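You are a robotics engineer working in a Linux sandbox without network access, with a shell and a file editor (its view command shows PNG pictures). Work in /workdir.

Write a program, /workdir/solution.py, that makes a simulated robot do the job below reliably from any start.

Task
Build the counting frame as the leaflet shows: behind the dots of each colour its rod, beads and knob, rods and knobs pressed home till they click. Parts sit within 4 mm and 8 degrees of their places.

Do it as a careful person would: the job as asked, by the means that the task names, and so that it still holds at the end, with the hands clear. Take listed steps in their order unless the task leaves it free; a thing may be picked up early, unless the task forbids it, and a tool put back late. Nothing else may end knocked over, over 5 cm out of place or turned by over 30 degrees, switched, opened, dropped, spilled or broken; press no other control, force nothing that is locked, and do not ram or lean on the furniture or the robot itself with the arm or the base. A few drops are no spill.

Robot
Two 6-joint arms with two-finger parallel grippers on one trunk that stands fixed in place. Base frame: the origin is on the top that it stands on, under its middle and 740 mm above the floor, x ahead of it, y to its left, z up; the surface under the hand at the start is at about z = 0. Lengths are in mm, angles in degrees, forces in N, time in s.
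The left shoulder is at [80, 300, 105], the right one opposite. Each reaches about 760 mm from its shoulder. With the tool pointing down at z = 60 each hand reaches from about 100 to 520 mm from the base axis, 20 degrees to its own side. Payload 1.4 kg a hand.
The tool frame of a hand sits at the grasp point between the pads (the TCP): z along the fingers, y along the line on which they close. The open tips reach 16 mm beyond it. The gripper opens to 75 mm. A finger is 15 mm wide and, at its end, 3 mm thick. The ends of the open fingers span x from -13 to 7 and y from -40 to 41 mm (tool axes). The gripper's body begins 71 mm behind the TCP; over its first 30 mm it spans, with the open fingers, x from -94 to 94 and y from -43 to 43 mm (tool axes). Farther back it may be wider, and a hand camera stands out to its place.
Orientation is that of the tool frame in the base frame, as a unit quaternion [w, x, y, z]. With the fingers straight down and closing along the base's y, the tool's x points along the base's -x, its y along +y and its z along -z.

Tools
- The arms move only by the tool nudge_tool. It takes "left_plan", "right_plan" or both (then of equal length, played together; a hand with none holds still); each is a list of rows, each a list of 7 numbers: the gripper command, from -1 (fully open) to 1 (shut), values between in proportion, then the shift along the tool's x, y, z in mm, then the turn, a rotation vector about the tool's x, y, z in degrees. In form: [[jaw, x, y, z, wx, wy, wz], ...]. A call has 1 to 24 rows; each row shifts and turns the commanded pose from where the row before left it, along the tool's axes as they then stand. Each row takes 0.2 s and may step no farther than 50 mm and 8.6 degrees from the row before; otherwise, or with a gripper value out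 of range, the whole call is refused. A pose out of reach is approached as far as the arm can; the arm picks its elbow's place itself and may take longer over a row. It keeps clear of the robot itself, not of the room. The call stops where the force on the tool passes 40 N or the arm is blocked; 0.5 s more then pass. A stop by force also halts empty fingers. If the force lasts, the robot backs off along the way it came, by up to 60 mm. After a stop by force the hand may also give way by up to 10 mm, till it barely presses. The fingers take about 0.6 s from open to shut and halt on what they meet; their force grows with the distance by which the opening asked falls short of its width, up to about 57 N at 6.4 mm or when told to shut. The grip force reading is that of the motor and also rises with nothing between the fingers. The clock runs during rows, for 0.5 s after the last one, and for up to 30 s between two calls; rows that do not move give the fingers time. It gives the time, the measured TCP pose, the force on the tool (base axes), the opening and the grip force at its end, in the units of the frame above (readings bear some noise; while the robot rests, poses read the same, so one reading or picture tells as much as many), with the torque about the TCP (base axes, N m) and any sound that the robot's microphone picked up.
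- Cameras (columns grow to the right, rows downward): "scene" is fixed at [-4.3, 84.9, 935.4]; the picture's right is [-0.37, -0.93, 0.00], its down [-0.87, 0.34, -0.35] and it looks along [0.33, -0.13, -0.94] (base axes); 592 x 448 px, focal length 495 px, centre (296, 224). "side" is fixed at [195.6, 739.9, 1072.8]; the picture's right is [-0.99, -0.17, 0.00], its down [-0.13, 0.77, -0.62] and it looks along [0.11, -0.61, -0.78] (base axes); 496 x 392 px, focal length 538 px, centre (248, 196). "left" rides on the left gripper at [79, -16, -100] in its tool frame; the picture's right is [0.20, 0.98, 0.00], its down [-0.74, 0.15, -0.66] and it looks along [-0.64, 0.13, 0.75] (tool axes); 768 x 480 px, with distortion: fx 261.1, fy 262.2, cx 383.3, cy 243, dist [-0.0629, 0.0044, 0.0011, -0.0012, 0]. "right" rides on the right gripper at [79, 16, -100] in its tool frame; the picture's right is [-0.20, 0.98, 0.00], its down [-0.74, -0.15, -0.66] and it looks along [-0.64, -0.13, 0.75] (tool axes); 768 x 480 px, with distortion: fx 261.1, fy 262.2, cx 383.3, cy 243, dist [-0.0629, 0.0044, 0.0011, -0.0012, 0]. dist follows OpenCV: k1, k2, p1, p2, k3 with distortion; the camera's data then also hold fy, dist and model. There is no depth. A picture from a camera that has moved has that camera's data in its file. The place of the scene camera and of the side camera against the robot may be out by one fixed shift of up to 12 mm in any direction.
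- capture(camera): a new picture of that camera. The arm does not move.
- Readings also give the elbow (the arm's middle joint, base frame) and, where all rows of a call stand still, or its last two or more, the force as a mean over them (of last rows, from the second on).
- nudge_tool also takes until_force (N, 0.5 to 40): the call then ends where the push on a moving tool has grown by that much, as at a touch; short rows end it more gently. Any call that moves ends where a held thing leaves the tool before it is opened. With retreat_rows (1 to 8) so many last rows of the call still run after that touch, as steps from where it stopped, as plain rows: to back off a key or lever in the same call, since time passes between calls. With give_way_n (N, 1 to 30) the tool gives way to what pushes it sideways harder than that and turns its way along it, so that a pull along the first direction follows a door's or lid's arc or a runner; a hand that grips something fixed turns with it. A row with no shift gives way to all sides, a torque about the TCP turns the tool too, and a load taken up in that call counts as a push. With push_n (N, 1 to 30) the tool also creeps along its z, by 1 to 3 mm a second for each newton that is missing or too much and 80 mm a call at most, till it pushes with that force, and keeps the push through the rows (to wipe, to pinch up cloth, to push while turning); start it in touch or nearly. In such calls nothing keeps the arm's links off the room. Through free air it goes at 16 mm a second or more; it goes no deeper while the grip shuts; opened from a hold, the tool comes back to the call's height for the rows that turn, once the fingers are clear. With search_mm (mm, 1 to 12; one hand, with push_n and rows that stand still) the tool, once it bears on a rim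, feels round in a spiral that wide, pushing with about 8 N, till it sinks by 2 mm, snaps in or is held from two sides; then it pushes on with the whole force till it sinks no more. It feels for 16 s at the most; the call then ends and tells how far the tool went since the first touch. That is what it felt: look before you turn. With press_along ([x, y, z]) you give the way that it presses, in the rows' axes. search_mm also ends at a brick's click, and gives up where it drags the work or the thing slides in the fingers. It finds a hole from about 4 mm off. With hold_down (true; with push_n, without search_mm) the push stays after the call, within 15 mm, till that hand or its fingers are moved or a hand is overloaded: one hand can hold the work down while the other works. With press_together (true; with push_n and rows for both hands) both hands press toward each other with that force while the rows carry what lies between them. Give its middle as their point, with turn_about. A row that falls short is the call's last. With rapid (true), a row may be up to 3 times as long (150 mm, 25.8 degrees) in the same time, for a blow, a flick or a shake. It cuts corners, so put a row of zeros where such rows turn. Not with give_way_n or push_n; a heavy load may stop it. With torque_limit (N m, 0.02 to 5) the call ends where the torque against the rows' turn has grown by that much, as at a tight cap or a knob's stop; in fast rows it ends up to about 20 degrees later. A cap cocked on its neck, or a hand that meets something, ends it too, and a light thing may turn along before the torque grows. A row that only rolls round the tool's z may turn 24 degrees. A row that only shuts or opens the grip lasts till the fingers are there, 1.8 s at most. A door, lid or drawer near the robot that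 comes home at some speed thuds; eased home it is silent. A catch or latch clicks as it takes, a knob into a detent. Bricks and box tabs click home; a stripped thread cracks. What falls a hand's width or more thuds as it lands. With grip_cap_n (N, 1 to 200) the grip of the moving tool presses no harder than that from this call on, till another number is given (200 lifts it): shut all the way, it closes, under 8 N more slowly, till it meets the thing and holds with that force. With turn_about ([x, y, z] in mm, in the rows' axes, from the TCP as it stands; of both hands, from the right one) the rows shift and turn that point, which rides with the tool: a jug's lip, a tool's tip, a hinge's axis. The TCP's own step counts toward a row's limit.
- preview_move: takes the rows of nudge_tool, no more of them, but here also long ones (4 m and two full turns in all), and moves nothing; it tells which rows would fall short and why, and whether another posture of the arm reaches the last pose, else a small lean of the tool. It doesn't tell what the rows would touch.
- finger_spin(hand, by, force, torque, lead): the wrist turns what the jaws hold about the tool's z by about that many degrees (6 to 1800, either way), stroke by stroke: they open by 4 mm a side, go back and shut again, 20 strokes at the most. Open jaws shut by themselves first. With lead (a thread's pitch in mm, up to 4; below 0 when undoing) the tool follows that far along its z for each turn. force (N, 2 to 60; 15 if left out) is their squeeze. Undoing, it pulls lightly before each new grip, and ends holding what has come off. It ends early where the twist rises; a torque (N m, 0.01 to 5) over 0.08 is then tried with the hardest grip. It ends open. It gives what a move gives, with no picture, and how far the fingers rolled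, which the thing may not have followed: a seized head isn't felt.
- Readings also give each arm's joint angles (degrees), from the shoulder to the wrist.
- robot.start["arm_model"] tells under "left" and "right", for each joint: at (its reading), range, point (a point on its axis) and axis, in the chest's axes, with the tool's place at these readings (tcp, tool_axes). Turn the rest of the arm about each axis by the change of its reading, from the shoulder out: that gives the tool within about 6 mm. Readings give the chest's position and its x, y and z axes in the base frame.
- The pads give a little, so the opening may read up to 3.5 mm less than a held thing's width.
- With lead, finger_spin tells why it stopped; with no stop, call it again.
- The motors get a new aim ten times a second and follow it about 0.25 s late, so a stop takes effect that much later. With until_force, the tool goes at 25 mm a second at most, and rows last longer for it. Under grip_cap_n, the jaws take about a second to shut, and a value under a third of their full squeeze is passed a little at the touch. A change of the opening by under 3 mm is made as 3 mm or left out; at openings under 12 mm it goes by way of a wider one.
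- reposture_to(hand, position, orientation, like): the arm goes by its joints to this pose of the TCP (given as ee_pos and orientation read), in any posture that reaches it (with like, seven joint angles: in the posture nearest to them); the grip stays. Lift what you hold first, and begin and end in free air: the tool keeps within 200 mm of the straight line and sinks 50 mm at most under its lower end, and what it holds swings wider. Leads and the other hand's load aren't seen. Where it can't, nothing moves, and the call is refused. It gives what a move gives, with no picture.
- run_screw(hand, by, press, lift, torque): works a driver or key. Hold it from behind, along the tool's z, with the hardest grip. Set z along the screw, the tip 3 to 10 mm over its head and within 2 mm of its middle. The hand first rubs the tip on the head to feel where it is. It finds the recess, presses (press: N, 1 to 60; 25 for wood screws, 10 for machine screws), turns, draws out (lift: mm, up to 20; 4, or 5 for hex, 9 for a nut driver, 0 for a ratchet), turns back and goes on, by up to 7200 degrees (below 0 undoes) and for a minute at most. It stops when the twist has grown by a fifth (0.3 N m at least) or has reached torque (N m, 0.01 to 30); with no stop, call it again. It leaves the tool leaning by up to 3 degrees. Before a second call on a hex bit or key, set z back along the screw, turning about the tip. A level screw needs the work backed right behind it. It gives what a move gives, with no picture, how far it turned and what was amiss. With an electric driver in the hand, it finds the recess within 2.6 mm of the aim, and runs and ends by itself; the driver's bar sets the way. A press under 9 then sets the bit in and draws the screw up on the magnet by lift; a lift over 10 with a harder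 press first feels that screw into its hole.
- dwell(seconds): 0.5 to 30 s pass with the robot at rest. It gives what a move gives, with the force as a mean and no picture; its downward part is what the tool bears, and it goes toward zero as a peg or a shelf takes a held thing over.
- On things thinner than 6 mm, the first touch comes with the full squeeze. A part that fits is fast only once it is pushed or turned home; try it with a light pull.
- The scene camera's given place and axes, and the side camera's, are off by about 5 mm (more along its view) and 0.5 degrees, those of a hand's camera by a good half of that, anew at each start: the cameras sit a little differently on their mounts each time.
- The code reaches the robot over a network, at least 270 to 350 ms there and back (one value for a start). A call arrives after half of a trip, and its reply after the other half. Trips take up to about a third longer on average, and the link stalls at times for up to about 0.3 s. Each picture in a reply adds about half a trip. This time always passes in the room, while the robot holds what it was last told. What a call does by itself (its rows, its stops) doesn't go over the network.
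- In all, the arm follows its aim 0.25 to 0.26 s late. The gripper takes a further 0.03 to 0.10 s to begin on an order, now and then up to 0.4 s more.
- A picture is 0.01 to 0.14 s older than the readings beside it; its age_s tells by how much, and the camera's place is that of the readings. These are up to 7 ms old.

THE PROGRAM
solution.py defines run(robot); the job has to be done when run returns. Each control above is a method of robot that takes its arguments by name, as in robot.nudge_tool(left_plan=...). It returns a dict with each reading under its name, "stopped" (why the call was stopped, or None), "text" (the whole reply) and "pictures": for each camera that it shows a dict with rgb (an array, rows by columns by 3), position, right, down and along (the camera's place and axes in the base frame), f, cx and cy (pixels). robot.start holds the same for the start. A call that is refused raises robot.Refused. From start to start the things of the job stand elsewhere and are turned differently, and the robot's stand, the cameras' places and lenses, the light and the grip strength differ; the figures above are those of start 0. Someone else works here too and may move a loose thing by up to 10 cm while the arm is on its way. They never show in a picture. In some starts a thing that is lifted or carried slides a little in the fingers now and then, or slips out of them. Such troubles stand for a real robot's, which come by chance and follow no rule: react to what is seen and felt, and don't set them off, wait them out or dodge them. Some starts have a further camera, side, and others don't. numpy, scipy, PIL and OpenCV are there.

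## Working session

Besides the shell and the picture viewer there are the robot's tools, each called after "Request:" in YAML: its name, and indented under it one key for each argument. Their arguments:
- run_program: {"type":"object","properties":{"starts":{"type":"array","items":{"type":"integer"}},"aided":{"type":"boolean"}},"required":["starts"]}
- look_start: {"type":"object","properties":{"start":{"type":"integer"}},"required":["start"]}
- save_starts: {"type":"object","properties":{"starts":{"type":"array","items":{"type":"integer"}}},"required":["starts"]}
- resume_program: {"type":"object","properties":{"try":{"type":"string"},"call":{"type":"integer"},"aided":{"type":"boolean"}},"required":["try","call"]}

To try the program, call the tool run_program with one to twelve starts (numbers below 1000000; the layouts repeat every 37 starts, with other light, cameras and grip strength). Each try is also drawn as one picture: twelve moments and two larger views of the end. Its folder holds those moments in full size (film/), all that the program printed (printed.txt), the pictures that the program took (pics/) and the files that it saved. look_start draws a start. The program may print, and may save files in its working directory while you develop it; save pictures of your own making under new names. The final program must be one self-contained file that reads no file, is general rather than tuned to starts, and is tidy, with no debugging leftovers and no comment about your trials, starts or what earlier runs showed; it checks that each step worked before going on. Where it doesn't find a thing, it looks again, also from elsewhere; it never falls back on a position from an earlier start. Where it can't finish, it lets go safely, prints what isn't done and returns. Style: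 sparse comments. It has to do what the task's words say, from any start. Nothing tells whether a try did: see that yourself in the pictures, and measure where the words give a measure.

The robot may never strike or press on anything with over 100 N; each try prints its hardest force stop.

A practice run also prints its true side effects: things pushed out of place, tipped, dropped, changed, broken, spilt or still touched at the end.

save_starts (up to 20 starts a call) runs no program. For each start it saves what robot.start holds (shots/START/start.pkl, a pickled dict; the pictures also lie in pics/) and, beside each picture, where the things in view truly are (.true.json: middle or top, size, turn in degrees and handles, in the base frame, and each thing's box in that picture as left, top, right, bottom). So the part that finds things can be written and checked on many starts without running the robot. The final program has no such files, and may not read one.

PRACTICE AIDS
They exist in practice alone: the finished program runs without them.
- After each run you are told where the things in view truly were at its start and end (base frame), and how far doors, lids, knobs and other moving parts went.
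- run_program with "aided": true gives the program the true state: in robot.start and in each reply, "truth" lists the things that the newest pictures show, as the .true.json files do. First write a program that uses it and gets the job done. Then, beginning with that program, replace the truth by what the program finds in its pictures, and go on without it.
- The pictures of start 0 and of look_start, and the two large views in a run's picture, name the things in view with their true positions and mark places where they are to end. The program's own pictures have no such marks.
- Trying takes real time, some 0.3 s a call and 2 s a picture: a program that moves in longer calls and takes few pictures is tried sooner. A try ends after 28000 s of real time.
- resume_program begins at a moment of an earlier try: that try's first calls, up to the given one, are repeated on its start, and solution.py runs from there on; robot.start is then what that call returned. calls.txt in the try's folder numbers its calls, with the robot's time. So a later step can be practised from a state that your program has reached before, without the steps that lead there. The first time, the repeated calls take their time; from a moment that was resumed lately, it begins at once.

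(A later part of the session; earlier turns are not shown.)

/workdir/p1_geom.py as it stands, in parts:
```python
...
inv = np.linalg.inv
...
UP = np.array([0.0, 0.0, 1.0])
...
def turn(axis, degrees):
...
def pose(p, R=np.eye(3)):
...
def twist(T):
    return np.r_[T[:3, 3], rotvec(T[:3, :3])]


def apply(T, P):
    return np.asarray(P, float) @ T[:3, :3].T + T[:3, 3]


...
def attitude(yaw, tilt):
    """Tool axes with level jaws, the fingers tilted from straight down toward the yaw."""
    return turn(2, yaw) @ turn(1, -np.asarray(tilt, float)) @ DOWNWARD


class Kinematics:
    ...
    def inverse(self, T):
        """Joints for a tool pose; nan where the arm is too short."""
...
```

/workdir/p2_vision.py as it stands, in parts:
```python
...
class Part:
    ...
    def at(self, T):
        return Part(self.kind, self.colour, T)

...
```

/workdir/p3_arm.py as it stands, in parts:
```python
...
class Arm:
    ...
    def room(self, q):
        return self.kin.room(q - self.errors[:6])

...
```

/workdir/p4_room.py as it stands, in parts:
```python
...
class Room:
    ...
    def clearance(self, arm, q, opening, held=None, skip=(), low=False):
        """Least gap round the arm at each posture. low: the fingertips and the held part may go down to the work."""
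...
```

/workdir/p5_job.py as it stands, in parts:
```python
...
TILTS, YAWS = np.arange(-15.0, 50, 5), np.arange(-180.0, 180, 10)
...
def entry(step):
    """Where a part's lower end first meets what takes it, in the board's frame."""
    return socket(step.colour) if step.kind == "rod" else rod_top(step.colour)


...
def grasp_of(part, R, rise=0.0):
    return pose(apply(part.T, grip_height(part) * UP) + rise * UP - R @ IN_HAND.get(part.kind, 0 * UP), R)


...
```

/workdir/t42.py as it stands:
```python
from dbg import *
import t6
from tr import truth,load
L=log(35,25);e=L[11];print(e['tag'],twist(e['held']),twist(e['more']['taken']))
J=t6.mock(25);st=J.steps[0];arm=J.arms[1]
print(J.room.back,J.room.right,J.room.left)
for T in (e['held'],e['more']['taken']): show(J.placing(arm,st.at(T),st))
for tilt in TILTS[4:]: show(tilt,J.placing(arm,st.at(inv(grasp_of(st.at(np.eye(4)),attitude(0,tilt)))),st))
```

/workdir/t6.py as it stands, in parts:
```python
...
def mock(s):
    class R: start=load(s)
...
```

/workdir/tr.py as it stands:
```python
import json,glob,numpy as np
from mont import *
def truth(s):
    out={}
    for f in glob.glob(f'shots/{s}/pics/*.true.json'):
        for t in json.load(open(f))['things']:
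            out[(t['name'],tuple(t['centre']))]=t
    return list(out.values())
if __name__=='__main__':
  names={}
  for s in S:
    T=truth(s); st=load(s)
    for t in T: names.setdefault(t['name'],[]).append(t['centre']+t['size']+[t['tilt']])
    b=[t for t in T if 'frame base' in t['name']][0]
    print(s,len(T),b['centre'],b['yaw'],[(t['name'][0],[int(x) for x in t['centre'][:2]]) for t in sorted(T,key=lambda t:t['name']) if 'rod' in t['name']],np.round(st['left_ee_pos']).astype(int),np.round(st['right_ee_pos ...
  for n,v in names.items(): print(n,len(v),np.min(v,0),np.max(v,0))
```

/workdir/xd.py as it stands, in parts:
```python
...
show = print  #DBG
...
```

```bash
cd /workdir && cat p2_vision.py
```

```text
# ---------------------------------------------------------------- the parts (mm)

COLOURS = ("red", "yellow", "green", "blue")
BASE_HALF, BASE_TOP = np.array([145.0, 55.0]), 36.0
HOLE_RADIUS, HOLE_DEPTH = 6.3, 17.7
DOT_RADIUS, DOT_STEP, DOT_ROW = 4.7, 13.2, -37.0
ROD_RADIUS, PEG_RADIUS, PEG_LENGTH = 6.0, 4.0, 11.0
BEAD_RADIUS, BEAD_CORE, BEAD_HEIGHT = 22.5, 10.0, 34.0
KNOB_RADIUS = 14.6
TRAY_HALF, TRAY_FLOOR, TRAY_TOP, TRAY_WALL = np.array([154.0, 100.0]), 5.0, 22.0, 6.0
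RACK_FLOOR, RACK_TOP = 9.0, 35.0


def socket(colour):
    return np.array([70.0 * COLOURS.index(colour) - 105, 7, BASE_TOP])


def beads_for(colour):
    return COLOURS.index(colour) + 1


def rod_length(colour):
    return 22 + BEAD_HEIGHT * beads_for(colour) + PEG_LENGTH


def dots(colour):
    n = beads_for(colour)
    return np.array([[socket(colour)[0] + (i - (n - 1) / 2) * DOT_STEP, DOT_ROW, BASE_TOP] for i in range(n)])


def lattice(*axes):
    """All combinations of values; each axis is given as (reach, step)."""
    values = [np.arange(-round(reach / step), round(reach / step) + 1) * step for reach, step in axes]
    return np.array(list(itertools.product(*values)), float)


def spokes(n):
    a = np.arange(n) * 2 * np.pi / n
    return np.stack([np.cos(a), np.sin(a), 0 * a], 1)


# An outline is a list of (kind of pixel inside, points, outward normals), as seen from an eye.

def disc_outline(kind, centre, radius, n):
    return [(kind, centre + radius * spokes(n), spokes(n))]


def round_outline(kind, eye, radius, half_height, core=0.0, power=2.0, n=60):
    """A turned body whose profile is a superellipse of this power, set out from the axis by core."""
    across, dual = spokes(n) @ align(UP, unit(-eye)).T, power / (power - 1)
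    axes, distance = np.array([radius - core, half_height]), max(norm(eye), 2 * radius)
    lean = np.full((n, 1), radius / distance)
    for _ in range(3):
        N = across * np.sqrt(1 - lean ** 2) + unit(eye) * lean
        u = np.c_[norm(N[:, :2], axis=1), abs(N[:, 2])] * axes
        u = (u / norm(u, dual, axis=1, keepdims=True)) ** (dual - 1) * axes
        P = (core + u[:, :1]) * unit(N * [1, 1, 0]) + u[:, 1:] * np.sign(N[:, 2:]) * UP
        lean = (P * N).sum(1, keepdims=True) / distance
    return [(kind, P, N)]


def bead_outline(colour, eye):
    return round_outline(colour, eye, BEAD_RADIUS, BEAD_HEIGHT / 2, BEAD_CORE)


def knob_outline(colour, eye):
    """Its glossy rim mirrors the ground, so a knob looks smaller than it is, the more so the darker its colour."""
    return round_outline(colour, eye, *[KNOB_RADIUS - (1.2 if colour == "blue" else 0.6)] * 2, power=2.5, n=48)


def held_outline(part, width, eye):
    """A bead or knob between the fingers. The side toward the palm lies in deep shade, and a bead is squashed."""
    if part.kind == "knob":
        (_, P, N), = round_outline(part.colour, eye, KNOB_RADIUS, KNOB_RADIUS + 0.8, power=2.5, n=72)
    else:
        (_, P, N), = part.outline(eye)
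        P = P * [1, min((width + 2) / (2 * BEAD_RADIUS), 1), 1]
    shade = N[:, 0] > 0.3
    return [(part.colour, P[~shade], N[~shade]), ("dark", P[shade], N[shade])]


def tube_outline(kind, eye, foot, radius, low, high, ends, step=2.5):
    flat = (eye - foot) * [1, 1, 0]
    toward, s = unit(flat), min(radius / max(norm(flat), 1e-6), 1.0)
    heights = np.arange(low + 1.5, high - 1, step)[:, None] * UP
    out = []
    for side in (-1, 1):
        N = toward * s + side * np.sqrt(1 - s * s) * np.cross(UP, toward)
        out.append((kind, foot + radius * N + heights, np.tile(N, (len(heights), 1))))
    for z, way in ends:
        ring = spokes(12) @ turn(2, heading(toward)).T
        N = ring[(ring @ toward) * (1 if (eye[2] - foot[2] - z) * way < 0 else -1) > 0.4]
        out.append((kind, foot + z * UP + radius * N, N))
    return out


def peg_outline(colour, eye, top=np.zeros(3)):
    neck = top - PEG_LENGTH * UP
    arc = spokes(16)[np.arange(-3, 4)] @ turn(2, heading(eye - top)).T
    above = eye[2] > neck[2]
    rim = (colour, neck + PEG_RADIUS * arc, UP - arc) if above else (colour, neck + ROD_RADIUS * arc, UP + 0 * arc)
    return tube_outline("wood", eye, top, PEG_RADIUS, -PEG_LENGTH, -1, [(-1, 1)], 1.5) + [rim, rim]


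def rod_outline(colour, eye, foot=np.zeros(3), low=0.0, high=None):
    """A rod with its foot at this place, of whose shaft only the stretch from low to high shows."""
    length = rod_length(colour)
    return (tube_outline(colour, eye, foot, ROD_RADIUS, low, high or length - PEG_LENGTH, [(low, -1)] * 2)
            + peg_outline(colour, eye, foot + length * UP))


def box_outline(eye, half, top, corner):
    out = []
    for axis, side in itertools.product((0, 1), (-1, 1)):
        along = np.arange(corner - half[1 - axis], half[1 - axis] - corner + 1, 4.0)
        P = np.zeros((len(along), 3))
        P[:, 1 - axis], P[:, axis] = along, side * half[axis]
        P[:, 2] = 0 if eye[axis] * side > half[axis] else top
        out.append(("wood", P, np.tile(side * np.eye(3)[axis], (len(P), 1))))
    return out


def tray_outline(eye):
    return box_outline(eye, TRAY_HALF, TRAY_TOP, 16)


def board_outline(eye, fitted=()):
    out = box_outline(eye, BASE_HALF, BASE_TOP, 5)
    for colour in COLOURS:
        if all(part.colour != colour for part in fitted):
            out += disc_outline("hole", socket(colour), HOLE_RADIUS, 16)
        for dot in dots(colour):
            out += disc_outline(colour, dot, DOT_RADIUS, 8)
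    return out


# A finger, level by level: z, the x of its slanting back, its inner and its outer y from the pad.
FINGER = np.array([[14, -6, 0.6, 2.5], [0, -17, 0.2, 4.9], [-13.7, -27, 0.7, 7.3], [-43, -58, 3, 19.8],
                   [-55, -80, 3.5, 24.6], [-68, -94, 3.5, 24.6]])
FINGER_FRONT = 7.0


def finger_at(z):
    return [np.interp(-z, -FINGER[:, 0], FINGER[:, i]) for i in (1, 2, 3)]


def finger_outline(width, eye):
    out = []
    z = np.arange(11.0, -44, -2)
    back, inner, outer = finger_at(z)
    for side in (-1, 1):
        way = np.tile([0.0, side, 0], (len(z), 1))
        out.append(("dark", np.c_[0 * z + FINGER_FRONT, side * (width / 2 + outer), z], way))
        out.append(("dark", np.c_[back, side * (width / 2 + inner), z][z > -30], -way[z > -30]))
        out.append(("dark", np.tile([FINGER_FRONT, side * (width / 2 + 1.4), 13.7], (4, 1)), np.tile(UP, (4, 1))))
    return out


def hand_hulls(width):
    hulls = [np.array(list(itertools.product((-94, 7), (-62, 62), (-62, -99))), float)]
    for side, i in itertools.product((-1, 1), range(len(FINGER) - 1)):
        hulls.append(np.array([[x, side * (width / 2 + y), z] for z, back, inner, outer in FINGER[i:i + 2]
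                               for x in (back, FINGER_FRONT) for y in (inner, outer)]))
    return hulls


def string(a, b, radius, step):
    """Balls (x, y, z, radius) in a row from a to b."""
    a, b = np.asarray(a, float), np.asarray(b, float)
    P = np.linspace(a, b, 2 + int(norm(b - a) / step))
    return np.c_[P, np.full(len(P), radius)]


def moved(T, balls):
    return np.c_[apply(T, balls[:, :3]), balls[:, 3]]


@functools.lru_cache(None)
def hand_balls(width, camera):
    balls, camera = [], np.array(camera)
    for side, z in itertools.product((-1, 1), np.arange(13.0, -66, -8.5)):
        back, inner, outer = finger_at(z)
        r, y = (outer - inner) / 2, side * (width + inner + outer) / 2
        balls.append(string([back + r, y, z], [FINGER_FRONT - r, y, z], r, 9 + r))
    for y, z in itertools.product(np.linspace(-37, 37, 6), (-72, -90)):
        balls.append(string([-86, y, z], [-1, y, z], 10, 16))
    return np.vstack(balls + [string([-45, 0, -110], [-45, 0, -200], 33, 25),
                              string([-10, 0, -135], camera + [10, 0, -14], 12, 16), [[*camera + [10, 0, -12], 25]]])


class Part:
    """A rod, bead or knob. T is the pose of a rod's foot, or of the middle of a bead or knob."""
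    RADIUS = {"rod": ROD_RADIUS, "bead": BEAD_RADIUS, "knob": KNOB_RADIUS}
    BELOW = {"rod": 0.0, "bead": BEAD_HEIGHT / 2, "knob": KNOB_RADIUS}

    def __init__(self, kind, colour, T=np.eye(4)):
        self.kind, self.colour, self.T = kind, colour, T
        self.name, self.radius, self.below = colour + " " + kind, self.RADIUS[kind], self.BELOW[kind]

    @property
    def place(self):
        return self.T[:3, 3]

    @property
    def tip(self):
        return apply(self.T, -self.below * UP)

    def at(self, T):
        return Part(self.kind, self.colour, T)

    def outline(self, eye):
        return {"rod": rod_outline, "bead": bead_outline, "knob": knob_outline}[self.kind](self.colour, eye)

    def balls(self):
        if self.kind == "rod":
            return moved(self.T, string(5 * UP, (rod_length(self.colour) - 5) * UP, ROD_RADIUS + 0.5, 8))
        return np.array([[*self.place, self.radius]])

    def hull(self, eye):
        return apply(self.T, np.vstack([P for _, P, _ in self.outline(apply(inv(self.T), eye))]))


# ---------------------------------------------------------------- pictures

TABLE_CHROMA = np.array([-0.09, -0.22])
CELL = 3.0
GROUND = np.stack(np.meshgrid(np.arange(20, 620, CELL), np.arange(-800, 560, CELL), [0.0], indexing="ij"), -1)[:, :, 0]


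def balanced(chroma):
    """Chroma without the picture's colour cast, which the green table gives away."""
    off, cast = chroma[::4, ::4].reshape(-1, 2) - TABLE_CHROMA, np.zeros(2)
    for reach in (0.12, 0.08, 0.05):
        table = (abs(off - cast) < [reach, 1.4 * reach]).all(1) & (off.sum(1) < 0.1)
        if table.mean() > 0.04:
            cast = np.median(off[table], 0)
    return chroma - cast.astype(np.float32)


class Fit:
    """A fitted pose, in the camera's frame (X) and the base frame (T), and how many outline points bear it out."""

    def __init__(self, X, T, information, seen, found):
        self.X, self.T, self.information, self.seen, self.found = X, T, information, seen.sum(), found.sum()
        self.share, self.shown = self.found / max(self.seen, 1), seen.mean()


class View:
    """A picture, its pixels sorted into kinds, and outlines fitted to it."""

    def __init__(self, picture):
        self.focal = np.array([picture["f"], picture.get("fy", picture["f"])])
        self.middle = np.array([picture["cx"], picture["cy"]]) - 0.5
        self.dist = np.array(picture.get("dist", np.zeros(5)), float)
        axes = np.c_[picture["right"], picture["down"], picture["along"]]
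        self.T = pose(picture["position"], Rotation.from_matrix(axes).as_matrix())
        self.raw = picture["rgb"]  #DBG
        self.rgb = cv2.GaussianBlur(np.asarray(picture["rgb"], np.float32), (0, 0), 0.6)
        log, value = np.log(self.rgb + 8), self.rgb.max(2)
        self.chroma = balanced(log[..., ::2] - log[..., 1:2])
        r, b = self.chroma[..., 0], self.chroma[..., 1]
        maps = {"red": ramp(r, 0.5, 0.8) * ramp(b, -0.75, -0.55),
                "yellow": ramp(-b, 0.7, 1.0) * ramp(r, -0.15, 0) * ramp(-r, -0.7, -0.5),
                "green": ramp(-r - b / 2, 0.28, 0.55) * ramp(-b, 0.1, 0.3) * ramp(-r, -0.08, 0.08),
                "blue": ramp(b - r, 0.05, 0.5) * ramp(b, -0.05, 0.12),
                "dark": 1.5 * np.log(160 / np.clip(value, 30, 160)),
                "hole": 1 - ramp(value / cv2.medianBlur(value.astype(np.uint8), 61).clip(1), 0.5, 0.8)}
        maps["wood"] = ramp(r - b, 0.26, 0.4) * ramp(r, 0.01, 0.09) * (1 - maps["red"]) * (1 - maps["yellow"])
        self.maps = {kind: m.astype(np.float32) for kind, m in maps.items()}
        self.shape, self.soft = value.shape, {}
        self.clear = np.ones(self.shape, np.float32)

    def pixel(self, P):
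        z = np.maximum(P[..., 2], 1e-3)
        x, y = P[..., 0] / z, P[..., 1] / z
        k1, k2, p1, p2, _ = self.dist
        r2 = np.minimum(x * x + y * y, 9)
        gain = 1 + k1 * r2 + k2 * r2 * r2
        u = x * gain + 2 * p1 * x * y + p2 * (r2 + 2 * x * x)
        v = y * gain + p1 * (r2 + 2 * y * y) + 2 * p2 * x * y
        return np.clip(np.stack([u, v], -1) * self.focal + self.middle, -3000, 3000)

    def project(self, points):
        return self.pixel(apply(inv(self.T), points))

    @staticmethod
    def sample(image, uv):
        uv = np.asarray(uv, np.float32)
        flat = uv.reshape(-1, uv.shape[-2], 2)
        return cv2.remap(image, flat, None, cv2.INTER_LINEAR).reshape(uv.shape[:-1] + image.shape[2:])

    def ground(self, image, z):
        """The image as a map of the table, for things at this height."""
        return self.sample(image, self.project(GROUND + z * UP))

    def hide(self, hulls, margin=2):
        """Leave out the pixels that these convex things (points in the base frame) cover."""
        mask = np.ones(self.shape, np.uint8)
        for P in hulls:
            P = apply(inv(self.T), P)
            P = P[P[:, 2] > 5]
            if len(P) > 2:
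                cv2.fillConvexPoly(mask, cv2.convexHull(np.rint(self.pixel(P)).astype(np.int32)), 0)
        view = copy.copy(self)
        view.clear = self.clear * cv2.erode(mask, np.ones((2 * margin + 1,) * 2))
        return view

    def whole(self):
        view = copy.copy(self)
        view.clear = np.ones_like(self.clear)
        return view

    def without(self, parts):
        return self.hide([part.hull(self.T[:3, 3]) for part in parts])

    def painted(self, part):
        """The share of the part's colour where it ought to show, or 0 if little of that is in view."""
        outside = self.whole().hide([part.hull(self.T[:3, 3])], 0).clear
        inside = cv2.erode(1 - outside, np.ones((3, 3))) > 0
        shown = inside & (self.clear > 0)
        return (self.maps[part.colour][shown] > 0.4).mean() if shown.sum() > max(0.25 * inside.sum(), 20) else 0

    def edges(self, kind, P, N, reach):
        """How far outward the true edge lies from each outline point, and how a shift of the point moves it."""
        uv = self.pixel(P)
        along = unit(self.pixel(P + 0.1 * unit(np.cross(N, P))) - uv)
        out = along[:, ::-1] * [1, -1]
        slope = np.stack([((self.pixel(P + 0.01 * e) - uv) * out).sum(1) * 100 for e in np.eye(3)], 1)
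        flip = np.sign((slope * N).sum(1))[:, None]
        out, slope = out * flip, slope * flip
        steps, k = np.arange(-reach - 2.5, reach + 2.6, 0.5), 5
        inside = self.sample(self.maps[kind], uv[:, None] + steps[:, None] * out[:, None])
        total = np.cumsum(np.pad(inside, ((0, 0), (1, 0))), 1)
        i = np.arange(k, len(steps) - k)
        contrast = (total[:, i] - total[:, i - k] - total[:, i + k + 1] + total[:, i + 1]) / k
        best = np.argmax(contrast - 0.15 * abs(steps[i]) / reach, 1)
        offset, near = steps[i][best], np.arange(-2.5, 2.6, 0.5)
        for _ in range(2):
            spots = uv[:, None] + (offset[:, None] + near)[..., None] * out[:, None]
            colours = self.sample(self.rgb, spots) ** 2 / 128
            a, b = colours[:, :2].mean(1), colours[:, -2:].mean(1)
            noise = 9 * np.eye(3) + 0.02 * (a[:, :, None] * a[:, None] + b[:, :, None] * b[:, None])
            probe = np.linalg.solve(noise, (a - b)[..., None])[..., 0]
            mix = ((colours - b[:, None]) * probe[:, None]).sum(2) / np.maximum(((a - b) * probe).sum(1), 1e-3)[:, None]
            offset = offset + np.clip((np.clip(mix[:, 1:-1], -0.1, 1.1).mean(1) - 0.5) * 4.5, -1.5, 1.5)
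        seen = (self.sample(self.clear, uv[:, None] + near[:, None] * out[:, None]).min(1) > 0.99) & (P[:, 2] > 20)
        found = seen & (contrast.max(1) > 0.35) & (self.sample(self.clear, spots).min(1) > 0.99)
        return offset, slope, seen, found

    def fit(self, outline, T, spread, start=None, reaches=(6, 4, 2, 2), swell=0.02):
        """Lay outline(eye) on the picture's edges, beginning at the pose start, if one is given.

        spread is the doubt in the pose T (mm, degrees), swell that in how fat the thing looks (pixels)."""
        prior = np.diag(np.r_[spread, swell] ** -2.0)
        X0, X = inv(self.T) @ T, inv(self.T) @ (T if start is None else start)
        for reach in reaches:
            parts, rows = {}, []
            for kind, P, N in outline(inv(X)[:3, 3]):
                parts.setdefault(kind, []).append(np.c_[P, N])
            for kind, pieces in parts.items():
                P, N = np.hsplit(np.vstack(pieces), 2)
                if len(P):
                    offset, slope, seen, found = self.edges(kind, apply(X, P), N @ X[:3, :3].T, reach)
                    slope = slope @ X[:3, :3]
                    rows.append(np.c_[slope, np.radians(np.cross(P, slope)), np.ones(len(P)), offset, seen, found])
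            rows = np.vstack(rows)
            J, (offset, seen, found) = rows[:, :7], rows[:, 7:].T
            drift, x = np.r_[twist(inv(X0) @ X), 0], np.zeros(7)
            for k in range(8):
                weight = found / (1 + ((offset - J @ x) / max(0.8, reach * 0.85 ** k)) ** 2) ** 2
                information = J.T @ (J * weight[:, None])
                x = np.linalg.solve(information + prior, J.T @ (weight * offset) - prior @ drift)
            X = X @ pose(x[:3], rotation(x[3:6]))
        self.swell = x[6], np.sqrt(np.average((offset - J @ x) ** 2, weights=weight + 1e-9))  #DBG
        return Fit(X, self.T @ X, information[:6, :6], seen, found * (abs(offset - J @ x) < 1.3))

    def match(self, outline, poses, gap):
        """How well the outline matches at each of many poses near one another; gap is in pixels."""
        score, poses = np.zeros(len(poses)), inv(self.T) @ poses
        for kind, P, N in outline(inv(poses[len(poses) // 2])[:3, 3]):
            if len(P):
                if kind not in self.soft:
                    self.soft[kind] = cv2.GaussianBlur(self.maps[kind], (0, 0), 1.5)
                uv, beyond = (self.pixel(Q @ poses[:, :3, :3].transpose(0, 2, 1) + poses[:, None, :3, 3])
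                              for Q in (P, P + 0.1 * N))
                a, b = (uv + d * unit(beyond - uv) for d in (-gap, gap))
                step = np.tanh(self.sample(self.soft[kind], a) - self.sample(self.soft[kind], b))
                score += (step * self.sample(self.clear, a) * self.sample(self.clear, b)).sum(1)
        return score

    def best_of(self, outline, poses, gap=3.5):
        return poses[np.argmax(self.match(outline, poses, gap))]

    def swung(self, T, reach, step, roll=0):
        """The poses that T would have if the camera were turned by up to so many degrees."""
        swings = pose([0, 0, 0], rotation(lattice((reach, step), (reach, step), (roll, 3))))
        return self.T @ swings @ inv(self.T) @ T

    def search(self, outline, T, spread, guesses, tries):
        """The best of the fits that begin at the best few guesses, each well apart from the others."""
        score, fits = self.match(outline, guesses, 3.5), []
        spots = self.project(guesses[:, :3, 3])
        while len(fits) < tries and not any(fit.share > 0.9 for fit in fits):
            best = score.argmax()
            fits.append(self.fit(outline, T, spread, guesses[best], (8, 5, 3, 2, 2), 0.3))
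            score[norm(spots - spots[best], axis=1) < 10] = -np.inf
        return max(fits, key=lambda fit: fit.found * fit.share)


def flat(x, y, yaw):
    return pose(np.stack([x, y, 0 * np.asarray(x)], -1), turn(2, yaw))


def on_table(T):
    return flat(T[0, 3], T[1, 3], heading(T[:3, 0]))


def around(T, reach, step, swing=(0, 1)):
    """Poses on the level round T, and turned by up to the swing."""
    return T @ flat(*lattice((reach, step), (reach, step), swing).T)


def peaks(score, least, most):
    """Cells of the highest local peaks of a map."""
    cells = np.argwhere((score >= cv2.dilate(score, np.ones((9, 9)))) & (score > least))
    return [tuple(cell) for cell in sorted(cells, key=lambda cell: -score[tuple(cell)])[:most]]


def blur(image, mm):
    return cv2.GaussianBlur(image, (0, 0), mm / CELL)


def sight_racked(view, rod, lean=3.0):
    """Fit a rod that stands in the rack, where it can lean a little."""
    sunk = RACK_TOP - RACK_FLOOR
    T, G = rod.T @ pose(sunk * UP), lattice((10, 2), (10, 2), (lean, 3), (lean, 3))
    guesses = T @ pose(G[:, :3] * [1, 1, 0], turn(0, G[:, 2]) @ turn(1, G[:, 3]))
    outline = functools.partial(rod_outline, rod.colour, foot=-sunk * UP, low=sunk)
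    fit = view.fit(outline, T, [8, 8, 1, lean, lean, 0.01], view.best_of(outline, guesses), swell=1)
    fit.T = fit.T @ pose(-sunk * UP)
    return fit


def sight_loose(view, part, reach=10):
    if part.kind == "rod":
        return sight_racked(view, part, 1.4)
    start = view.best_of(part.outline, around(part.T, reach, 2))
    return view.fit(part.outline, part.T, [8, 8, 2, 0.3, 0.3, 0.01], start, (5, 3, 2), 0.15 if part.kind == "bead" else 0.5)


def spot_parts(view):
    """Loose parts in a picture, each with a rating of the sighting."""
    found = []
    for kind, colour in itertools.product(Part.RADIUS, COLOURS):
        part = Part(kind, colour)
        rest = RACK_FLOOR if kind == "rod" else TRAY_FLOOR + part.below
        heights = np.arange(RACK_TOP + 5, rod_length(colour) - 5, 9) if kind == "rod" else [rest]
        painted = np.mean([view.ground(view.maps[colour] * view.clear, z) for z in heights], 0)
        for cell in peaks(blur(painted, 0.6 * part.radius) - blur(painted, 1.5 * part.radius), 0.15, 7):
            T = pose(GROUND[cell] + rest * UP)
            sight = view.T[:3, 3] - T[:3, 3]
            if sight[2] > 0.4 * norm(sight):
                fit = sight_loose(view, part.at(T), 6)
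                if fit.shown > 0.55 and fit.share > 0.66 and abs(fit.T[2, 3] - rest) < 7:
                    found.append((fit.share * fit.shown - norm(sight) / 4000, part.at(pose([*fit.T[:2, 3], rest]))))
    return found


def spot_board(view, fitted=(), headings=np.arange(0, 360, 2.0)):
    """Search a picture for the board. Returns the best fit, or None."""
    maps = {kind: blur(view.ground(view.maps[kind], BASE_TOP), 2) for kind in COLOURS + ("wood", "hole")}
    corners = lattice((140, 35), (50, 25), (0, 1))
    rim = corners[(abs(corners[:, :2]) == [140, 50]).any(1)]
    marks = [("wood", rim * [0.97, 0.92, 0], 2.0), ("wood", rim * [1.1, 1.28, 0], -2.0),
             ("hole", np.array([socket(colour) for colour in COLOURS]), 1.0)]
    marks += [(colour, dots(colour), 0.2 * beads_for(colour)) for colour in COLOURS]
    for part in fitted:
        if part.kind == "bead":
            maps[part] = blur(view.ground(view.maps[part.colour], part.place[2]), 12)
            marks.append((part, part.place[None], 2 / beads_for(part.colour)))
    cells = np.argwhere(blur(maps["wood"], 25 if fitted else 12) > 0.3)
    best, yaws = np.zeros(GROUND.shape[:2], np.float32), np.zeros(GROUND.shape[:2])
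    padded = {kind: np.pad(image, 70) for kind, image in maps.items()}
    for yaw in headings:
        score = 0
        for kind, P, weight in marks:
            offsets = np.rint(P @ turn(2, yaw).T / CELL).astype(int)[:, :2] + 70
            stride = [padded[kind].shape[1], 1]
            score = score + weight * padded[kind].take((offsets @ stride)[:, None] + cells @ stride).mean(0)
        better = tuple(cells[score > best[tuple(cells.T)]].T)
        yaws[better] = yaw
        np.maximum.at(best, tuple(cells.T), score)
    guesses = [flat(*GROUND[cell][:2], yaws[cell]) for cell in peaks(best, 1.5, 4)]
    outline = functools.partial(board_outline, fitted=fitted)
    fits = [view.without([part.at(T @ part.T) for part in fitted]).fit(outline, T, [8, 8, 4, 1, 1, 3]) for T in guesses]
    spot_board.fits = fits  #DBG
    return max([fit for fit in fits if fit.found > 110 and fit.share > 0.58], key=lambda fit: fit.found, default=None)


def spot_wall(view, board):
    """The y of the wall on the right, where the table's colour ends."""
    chroma, clear = view.ground(view.chroma, 0), view.ground(view.clear, 0) > 0.99
    near = clear & (norm(GROUND - board[:3, 3], axis=2) < 220) & (view.ground(view.maps["wood"], 0) < 0.1)
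    table = np.median(chroma[near], 0)
    bare = clear & (abs(blur(chroma, 3) - table) < [0.06, 0.15]).all(2)
    end = GROUND[0, np.argmax(cv2.erode(bare.astype(np.uint8), np.ones((7, 1))).sum(0) > 15), 1]
    return min(end, board[1, 3] - 200)


def spot_tray(views, near):
    T = flat(near[0], near[1], 0)
    fits = [view.search(tray_outline, T, [50, 50, 0.1, 0.1, 0.1, 20], around(T, 55, 5, (24, 2)), 3) for view in views]
    return max([fit for fit in fits if fit.found > 70 and fit.share > 0.6], key=lambda fit: fit.found, default=None)
```

```bash
cd /workdir && python3 t42.py; head -c 3000 runs/035_start25/debug.txt
```

```text
held blue rod 0.84 1.00 [  61.63   -0.28  101.26   -0.19 -148.44   -0.71] [  58.34    0.    102.99   -0.   -150.26   -0.  ]
498.0 -443.0 353.0
(np.float64(inf), np.float64(-180.0), np.float64(17.7))
(np.float64(inf), np.float64(-180.0), np.float64(17.7))
5.0 (np.float64(inf), np.float64(-180.0), np.float64(17.7))
10.0 (np.float64(inf), np.float64(-180.0), np.float64(17.7))
15.0 (np.float64(inf), np.float64(-180.0), np.float64(17.7))
20.0 (np.float64(inf), np.float64(-180.0), np.float64(17.7))
25.0 (np.float64(inf), np.float64(-180.0), np.float64(17.7))
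30.0 (np.float64(inf), np.float64(-180.0), np.float64(17.7))
35.0 (np.float64(1.8336486286056464), np.float64(40.0), np.float64(17.7))
40.0 (np.float64(0.1039270332048519), np.float64(40.0), np.float64(17.7))
45.0 (np.float64(0.11383896833643684), np.float64(40.0), np.float64(17.7))
  board 314.0 338.0 False
left 5 5 right 5 10 board [13.6 -7.  -1.1] res [0.9 2.8 0.7 1.2 3.4 1.  1.1 0.9 1.9 0.5]
stock 18 [('red rod', 0.2), ('red knob', 0.2)] rest [('red knob', 2.8), ('blue knob', 0.7), ('green knob', 0.7), ('yellow knob', 1.0), ('green knob', 1.1), ('green knob', 0.4), ('blue knob', 0.4), ('red knob', 0.6), ('blue knob', 0.3), ('green knob', 0.3), ('blue knob', 0.3), ('blue knob', 0.3), ('yellow knob', 0.6)] [ 345.1 -449.   514. ]
trays [(np.float64(226.0), np.float64(1.0), array([353.7, 209.8])), (np.float64(198.0), np.float64(0.9), array([ 339.9, -310.2]))]
right 5 5 left 5 10 board [-2.   0.5  0. ] res [2.3 2.5 2.4 1.7 4.  0.9 2.6 2.3 3.1 1.4 3.3 1.6 0.7 0.6 0.6 1.9 0.9 2.  1.1 0.6]
== blue rod right burden 2 tilt 35  306.8 [ 452.9 -295.3    9. ]
  seen [-3.3  0.2 -0.7] 0.95 1.0 [-4.   0.7]
  seen [ 1.4  0.3 -1.2] 0.94 1.0 [-5.   0.8]
  miss [-2.2  0.5 -1.3]
  miss [-0.7  0.4 -0.3]
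shut [ 58.3  -1.  103. ] p [ 441.5 -293.4  125.6] F [-0.2, 0.5, 0.2] w 10.9 g 52.8
  held [ 3.3 -0.3 -1.7] 1.9033835378681985
TROUBLE no room to fit the blue rod 337.1 12
Trying again: no room to fit the blue rod
  board 314.0 338.0 [ 1.9 -0.5  0.1  0.   0.1  1. ]
TROUBLE no room to fit the blue rod 347.3 13
Trying again: no room to fit the blue rod
  board 311.0 338.0 [ 1.9 -0.5  0.1 -0.   0.2  1. ]
TROUBLE no room to fit the blue rod 347.3 14
Trying again: no room to fit the blue rod
  board 313.0 338.0 [ 1.9 -0.5  0.2  0.   0.2  1. ]
TROUBLE no room to fit the blue rod 347.3 15
Trying again: no room to fit the blue rod
  board 313.0 338.0 [ 2.  -0.5  0.  -0.   0.1  1. ]
TROUBLE no room to fit the blue rod 347.3 16
Giving up: no room to fit the blue rod
Not done: blue rod, green rod, yellow rod, red rod, red bead, yellow bead, yellow bead, green bead, green bead, green bead, blue bead, blue bead, blue bead, blue bead, red knob, yellow knob, green knob, blue knob
```

```bash
cd /workdir && cat > t43.py <<'E'
from dbg import *
import t6
J=t6.mock(25);st=J.steps[0];R=J.room
show('board',twist(R.board),'socket',apply(R.board,entry(st)))
for arm in J.arms:
  for tilt in (10,20,25,30,35,40):
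    held=st.at(inv(grasp_of(st.at(np.eye(4)),attitude(0,tilt))))
    entries = pose(apply(R.board, entry(st)), turn(2, YAWS))
    hold = pose(held.below * UP) @ inv(held.T)
    lean=7;depth=17.7
    stages = [pose(14 * UP, turn(1, lean)), pose(0 * UP, turn(1, lean)), pose(-depth * UP)]
    runs = entries[:, None] @ np.array(stages) @ hold
    q=arm.kin.inverse(runs);room=arm.room(q)
    i=room.min(1).argmax()
    show(arm.side,tilt,YAWS[i],room[i],q[i].tolist() and q[i].round(0).tolist(), R.clearance(arm,np.nan_to_num(q[i]),30,held,[],True))
E
python3 t43.py
```

```text
board [319. -25.   0.   0.   0.  24.] socket [412.08  24.1   36.  ]
left 10 -160.0 [-15.48  -9.97 -16.22] [[-44.0, 42.0, 35.0, 103.0, -3.0, -116.0], [-44.0, 40.0, 44.0, 98.0, -3.0, -116.0], [-40.0, 47.0, 34.0, 104.0, -9.0, -121.0]] [92.5  88.73 78.89]
left 20 -180.0 [-99. -99. -99.] [[-40.0, nan, nan, nan, -8.0, -141.0], [-40.0, nan, nan, nan, -8.0, -141.0], [-37.0, nan, nan, nan, -12.0, -145.0]] [92.5 92.5 92.5]
left 25 -40.0 [-6.2   3.46 29.68] [[-38.0, 45.0, 31.0, 86.0, -1.0, -2.0], [-38.0, 42.0, 40.0, 80.0, -1.0, -2.0], [-38.0, 26.0, 71.0, 58.0, -1.0, -2.0]] [92.5  87.85 78.89]
left 30 -40.0 [12.33 18.04 38.25] [[-38.0, 35.0, 49.0, 73.0, -1.0, -2.0], [-38.0, 33.0, 55.0, 69.0, -1.0, -2.0], [-38.0, 21.0, 80.0, 50.0, -1.0, -2.0]] [92.5  87.85 78.89]
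left 35 -40.0 [24.56 29.1  46.6 ] [[-38.0, 28.0, 62.0, 63.0, -1.0, -2.0], [-38.0, 27.0, 66.0, 59.0, -1.0, -2.0], [-38.0, 16.0, 88.0, 41.0, -1.0, -2.0]] [92.5  87.85 78.89]
left 40 -40.0 [34.61 38.13 54.86] [[-38.0, 22.0, 72.0, 53.0, -1.0, -2.0], [-38.0, 22.0, 76.0, 50.0, -1.0, -2.0], [-38.0, 12.0, 95.0, 33.0, -1.0, -2.0]] [92.5  87.85 78.89]
right 10 -180.0 [-99.   -22.04 -99.  ] [[47.0, nan, nan, nan, 2.0, 133.0], [47.0, 53.0, 19.0, 110.0, 2.0, 133.0], [44.0, nan, nan, nan, 7.0, 137.0]] [-40.78  88.76 -37.25]
right 20 -180.0 [-99. -99. -99.] [[44.0, nan, nan, nan, 9.0, 136.0], [44.0, nan, nan, nan, 9.0, 136.0], [41.0, nan, nan, nan, 13.0, 140.0]] [-35.6  -35.6  -30.18]
right 25 -180.0 [-99. -99. -99.] [[43.0, nan, nan, nan, 12.0, 138.0], [43.0, nan, nan, nan, 12.0, 138.0], [40.0, nan, nan, nan, 16.0, 142.0]] [-32.27 -32.27 -26.06]
right 30 -180.0 [-99. -99. -99.] [[42.0, nan, nan, nan, 15.0, 140.0], [42.0, nan, nan, nan, 15.0, 140.0], [39.0, nan, nan, nan, 18.0, 145.0]] [-28.5  -28.5  -21.61]
right 35 40.0 [ 8.43 14.54 40.67] [[43.0, 38.0, 45.0, 69.0, -1.0, -2.0], [43.0, 36.0, 52.0, 64.0, -1.0, -2.0], [43.0, 23.0, 78.0, 44.0, -2.0, -2.0]] [92.5  87.85 78.89]
right 40 40.0 [22.15 26.74 49.03] [[43.0, 31.0, 59.0, 57.0, -2.0, -2.0], [43.0, 30.0, 64.0, 54.0, -2.0, -2.0], [43.0, 19.0, 86.0, 35.0, -2.0, -2.0]] [92.5  87.85 78.89]
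```

View /workdir/runs/035_start25/film.png

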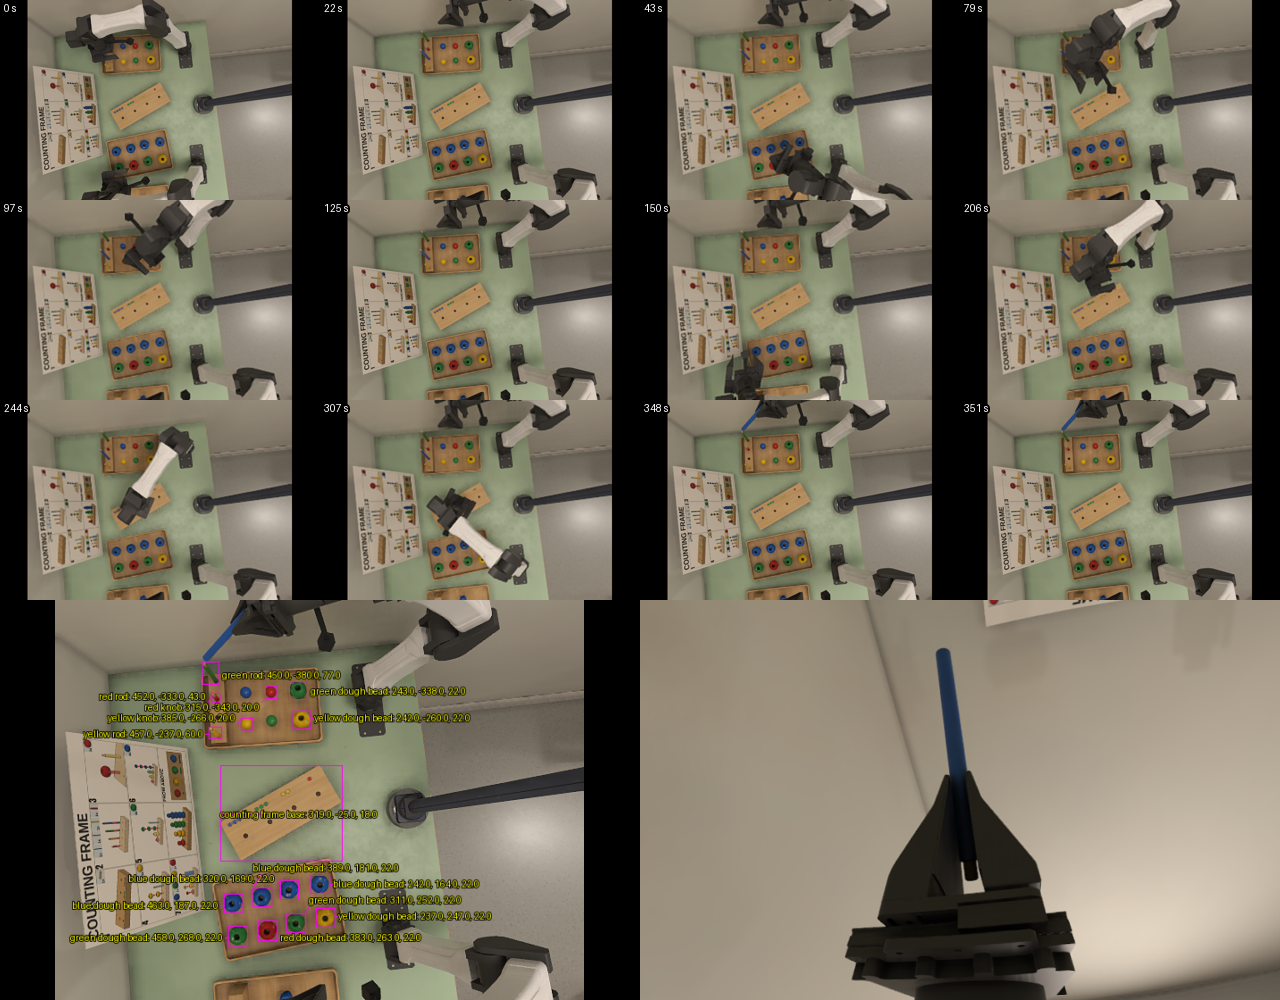

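```bash
cd /workdir && for r in $(ls runs | sed 's/_.*//' | sort -u | tail -16); do for d in runs/${r}_*; do f=$d/debug.txt; [ -f $f ] || f=$d/printed.txt; n=$(grep -c '^==' $f); t=$(grep -h 'TROUBLE' $f | sed 's/TROUBLE //; s/[0-9. ]*$//; s/the //g' | cut -c1-48 | sort | uniq -c | awk '{$1=$1};1' | tr '\n' ';'); th=$(grep -c thud $f); echo "${d#runs/} n=$n thud=$th $t"; done; done | grep -v 'thud=0 $' | cut -c1-230
```

```text
021_start0 n=19 thud=1 2 blue knob does not find its way in;1 yellow knob does not sit in hand as it should;1 yellow knob is not where it was;
021_start1 n=1 thud=0 2 blue rod does not find its way in;1 right arm was stopped: stopped in row 3 (right h;1 right arm was stopped: stopped in row 5 (right h;
021_start2 n=2 thud=0 1 blue rod is not where it was;1 board is not where it was;1 right arm was stopped: stopped in row 24 (right;1 right arm was stopped: stopped in row 6 (right h;
022_start0 n=1 thud=0 4 blue rod did not click;
023_start1 n=18 thud=0 1 green knob did not click;1 green knob is not where it was;1 no green knob is within reach;1 no red rod is within reach;
023_start2 n=7 thud=0 4 no room to fit yellow bead;
023_start3 n=20 thud=0 3 green knob is not where it was;1 right arm was stopped: stopped in row 22 (right;
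023_start5 n=13 thud=0 2 no room to fit blue bead;2 right arm was stopped: stopped in row 1 (right h;
023_start6 n=18 thud=0 2 red knob does not find its way in;
023_start7 n=20 thud=0 3 green knob is not where it was;1 green rod is not where it was;
023_start8 n=16 thud=0 1 yellow knob does not sit in hand as it should;3 yellow rod is not where it was;
025_start1 n=11 thud=2 2 left arm was stopped: stopped in row 2 (left han;1 left arm was stopped: stopped in row 3 (left han;1 right arm was stopped: stopped in row 2 (right h;
025_start13 n=5 thud=0 1 left arm was stopped: stopped in row 2 (left han;1 no red bead is to be seen;
025_start18 n=5 thud=0 1 left arm was stopped: stopped in row 2 (left han;3 no red bead is to be seen;
025_start2 n=5 thud=0 1 left arm was stopped: stopped in row 2 (left han;3 no red bead is to be seen;
025_start29 n=5 thud=0 1 blue rod is not in its place;1 left arm was stopped: stopped in row 2 (left han;3 no red bead is to be seen;
025_start3 n=6 thud=0 1 left arm was stopped: stopped in row 4 (left han;
025_start34 n=6 thud=0 1 right arm was stopped: stopped in row 14 (right;2 right arm was stopped: stopped in row 3 (right h;1 right arm was stopped: stopped in row 5 (right h;
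025_start5 n=5 thud=0 3 no red bead is to be seen;1 right arm was stopped: stopped in row 2 (right h;
025_start7 n=7 thud=0 1 blue rod is not where it was;
025_start8 n=6 thud=0 2 left arm was stopped: stopped in row 2 (left han;1 left arm was stopped: stopped in row 4 (left han;1 left arm was stopped: stopped in row 5 (left han;
030_start10 n=15 thud=0 2 green bead does not go on its rod;1 left arm cannot reach there;2 something keeps fingers from green bead;1 something keeps fingers from red bead;
030_start11 n=20 thud=0 2 blue bead does not go on its rod;
030_start12 n=21 thud=0 1 right arm was stopped: stopped in row 4 (right h;2 something keeps fingers from blue bead;
030_start14 n=21 thud=0 3 blue knob does not find its way in;1 blue knob is not in its place;
030_start16 n=21 thud=0 1 blue bead does not go on its rod;2 something keeps fingers from blue bead;
030_start19 n=24 thud=0 1 blue knob does not find its way in;1 blue knob is not where it was;1 fingers missed blue knob;1 something keeps fingers from blue knob;
030_start9 n=2 thud=0 3 green rod does not find its way in;1 green rod is not in its place;
031_start10 n=8 thud=0 5 no yellow bead is to be seen;1 right 186 2 left 150 2 hands' cameras do not fin;1 right arm was stopped: stopped in row 10 (right;1 right arm was stopped: stopped in row 12 (right;
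031_start12 n=9 thud=0 3 board is not to be seen;1 right arm was stopped: stopped in row 10 (right;1 right arm was stopped: stopped in row 12 (right;
031_start14 n=10 thud=2 1 left arm was stopped: stopped in row 22 (left ha;1 left arm was stopped: stopped in row 6 (left han;1 right arm was stopped: stopped in row 11 (right;1 right arm was stopped: stopped in row 16 (right;1 ri
031_start16 n=6 thud=0 5 no yellow bead is within reach;
031_start19 n=16 thud=0 4 no blue bead is to be seen;1 right arm was stopped: stopped in row 10 (right;
031_start20 n=24 thud=0 9 board is not where it was;1 red bead does not go on its rod;
031_start21 n=7 thud=0 1 a move was refused: row 1 steps farther than a r;3 board is not to be seen;1 right arm was stopped: stopped in row 14 (right;1 right arm was stopped: stopped in row 22 (right;
031_start9 n=1 thud=0 5 blue rod does not find its way in;
032_start14 n=21 thud=0 2 fingers missed green bead;1 left arm was stopped: stopped in row 5 (left han;
032_start16 n=9 thud=1 1 fingers missed yellow bead;1 left arm fell short;1 left arm was stopped: stopped in row 1 (left han;1 no yellow bead is within reach;1 yellow bead has left hand;
032_start19 n=24 thud=0 1 fingers missed yellow bead;1 red bead is not where it was;1 right arm cannot reach there;1 yellow bead has left hand;
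032_start20 n=15 thud=0 1 a move was refused: row 1 steps farther than a r;1 fingers missed green bead;1 green bead has left hand;1 green bead is not where it was;1 left arm cannot reach there;1 left arm was stopped: stopped in ro
032_start21 n=18 thud=0 1 blue knob does not find its way in;4 board is not to be seen;1 board is not where it was;
032_start22 n=6 thud=0 1 fingers missed red bead;3 no red bead is within reach;1 red bead has left hand;
032_start24 n=20 thud=0 1 blue knob does not find its way in;1 left arm was stopped: stopped in row 16 (left ha;
032_start9 n=21 thud=0 2 fingers missed blue bead;1 yellow bead is not where it was;
035_start25 n=1 thud=0 5 no room to fit blue rod;
035_start26 n=19 thud=1 1 right arm was stopped: stopped in row 11 (right;
035_start27 n=19 thud=0 1 right arm was stopped: stopped in row 6 (right h;
035_start28 n=19 thud=0 1 right arm was stopped: stopped in row 8 (right h;
035_start31 n=18 thud=1 
```

```bash
cd /workdir && for d in runs/02[0-9]_* runs/03[0-9]_*; do f=$d/debug.txt; [ -f $f ] || continue; awk -v d=${d#runs/} '/^==/{cur=$2" "$3} /thud|left the tool/{ if ($0 ~ /!!/ && cur !~ /bead/) print d, cur, substr($0,1,150)}' $f; done | head -40; echo; grep -n -B6 -A6 thud runs/035_start31/debug.txt | cut -c1-150
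```

```text
023_start1 green knob    !! 1796.8 ['stopped in row 8 (right hand): the held thing left the tool; the commanded pose is now the measured one']
034_start12     !! 254.2 ['stopped in row 5 (left hand): the held thing left the tool; the commanded pose is now the measured one']
034_start12     !! 262.8 ['stopped in row 5 (left hand): the held thing left the tool; the commanded pose is now the measured one']
034_start12     !! 271.7 ['stopped in row 5 (left hand): the held thing left the tool; the commanded pose is now the measured one']
034_start12     !! 367.1 ['stopped in row 4 (left hand): the held thing left the tool; the commanded pose is now the measured one']
034_start12     !! 375.6 ['stopped in row 5 (left hand): the held thing left the tool; the commanded pose is now the measured one']
034_start12     !! 383.9 ['stopped in row 4 (left hand): the held thing left the tool; the commanded pose is now the measured one']
034_start12     !! 483.9 ['stopped in row 6 (left hand): the held thing left the tool; the commanded pose is now the measured one']
034_start12     !! 491.5 ['stopped in row 6 (left hand): the held thing left the tool; the commanded pose is now the measured one']
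034_start12     !! 499.1 ['stopped in row 6 (left hand): the held thing left the tool; the commanded pose is now the measured one']
034_start12     !! 524.4 ['stopped in row 6 (left hand): the held thing left the tool; the commanded pose is now the measured one']
034_start12     !! 537.8 ['stopped in row 6 (left hand): the held thing left the tool; the commanded pose is now the measured one']
034_start12     !! 557.2 ['stopped in row 6 (left hand): the held thing left the tool; the commanded pose is now the measured one']
034_start12     !! 570.9 ['stopped in row 6 (left hand): the held thing left the tool; the commanded pose is now the measured one']
034_start12     !! 605.6 ['stopped in row 4 (right hand): the held thing left the tool; the commanded pose is now the measured one']
034_start12     !! 828.1 ['stopped in row 5 (right hand): the held thing left the tool; the commanded pose is now the measured one']
034_start12     !! 870.7 ['stopped in row 5 (right hand): the held thing left the tool; the commanded pose is now the measured one']
034_start12     !! 879.5 ['stopped in row 5 (right hand): the held thing left the tool; the commanded pose is now the measured one']
034_start12     !! 922.8 ['stopped in row 5 (right hand): the held thing left the tool; the commanded pose is now the measured one']
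034_start12     !! 951.4 ['stopped in row 5 (right hand): the held thing left the tool; the commanded pose is now the measured one']
034_start12     !! 1071.7 ['stopped in row 5 (right hand): the held thing left the tool; the commanded pose is now the measured one']
034_start12     !! 1079.2 ['stopped in row 4 (right hand): the held thing left the tool; the commanded pose is now the measured one']
034_start12     !! 1086.3 ['stopped in row 5 (right hand): the held thing left the tool; the commanded pose is now the measured one']
034_start12     !! 1093.5 ['stopped in row 4 (right hand): the held thing left the tool; the commanded pose is now the measured one']
034_start12     !! 1101.3 ['stopped in row 6 (right hand): the held thing left the tool; the commanded pose is now the measured one']
034_start12     !! 1108.6 ['stopped in row 5 (right hand): the held thing left the tool; the commanded pose is now the measured one']
034_start12     !! 1116.0 ['stopped in row 6 (right hand): the held thing left the tool; the commanded pose is now the measured one']
034_start12     !! 1129.3 ['stopped in row 5 (right hand): the held thing left the tool; the commanded pose is now the measured one']
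034_start12     !! 1137.1 ['stopped in row 6 (right hand): the held thing left the tool; the commanded pose is now the measured one']
034_start12     !! 1144.6 ['stopped in row 5 (right hand): the held thing left the tool; the commanded pose is now the measured one']
034_start12     !! 1153.5 ['stopped in row 2 (right hand): the held thing left the tool; the commanded pose is now the measured one']
034_start12     !! 1159.2 ['stopped in row 5 (right hand): the held thing left the tool; the commanded pose is now the measured one']
034_start12     !! 1166.8 ['stopped in row 5 (right hand): the held thing left the tool; the commanded pose is now the measured one']
034_start14     !! 300.0 ['stopped in row 5 (left hand): the held thing left the tool; the commanded pose is now the measured one']
034_start14     !! 308.9 ['stopped in row 5 (left hand): the held thing left the tool; the commanded pose is now the measured one']
034_start14     !! 369.5 ['stopped in row 5 (left hand): the held thing left the tool; the commanded pose is now the measured one']
034_start14     !! 378.1 ['stopped in row 4 (left hand): the held thing left the tool; the commanded pose is now the measured one']
034_start14     !! 386.3 ['stopped in row 5 (left hand): the held thing left the tool; the commanded pose is now the measured one']
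034_start14     !! 394.8 ['stopped in row 5 (left hand): the held thing left the tool; the commanded pose is now the measured one']
034_start14     !! 403.4 ['stopped in row 5 (left hand): the held thing left the tool; the commanded pose is now the measured one']

187-  hover [ 0.6 -0.1  0.6]
188-  peg [-0.5 -0.4 -0.2] 40.0 40.0
189-  hover [ 0.6  1.5 -1.3]
190-  peg [-0.  -0.3  0. ] 16.0 16.0
191-  thread [ 1.  -1.3 -8. ]
192-  down [-0.4 -0.1 -0.1] p [ 195.5 -258.7  139.2] F [1.2, -0.6, 1.6] w 37.2 g 3.8
193:   !! 1044.4 ['heard: thud']
194-  painted blue bead 1.0
195-== blue bead right burden 18 tilt 30  1044.4 [339.  -16.3  22. ]
196-  seen [-5.8 -2.7  3. ] 0.95 1.0 
197-  seen [-0.2 -0.5  0.2] 0.98 1.0 
198-  seen [-0.4 -1.   0.3] 0.98 0.9 
199-  miss [ 1.6 -0.4 -0.3]
```

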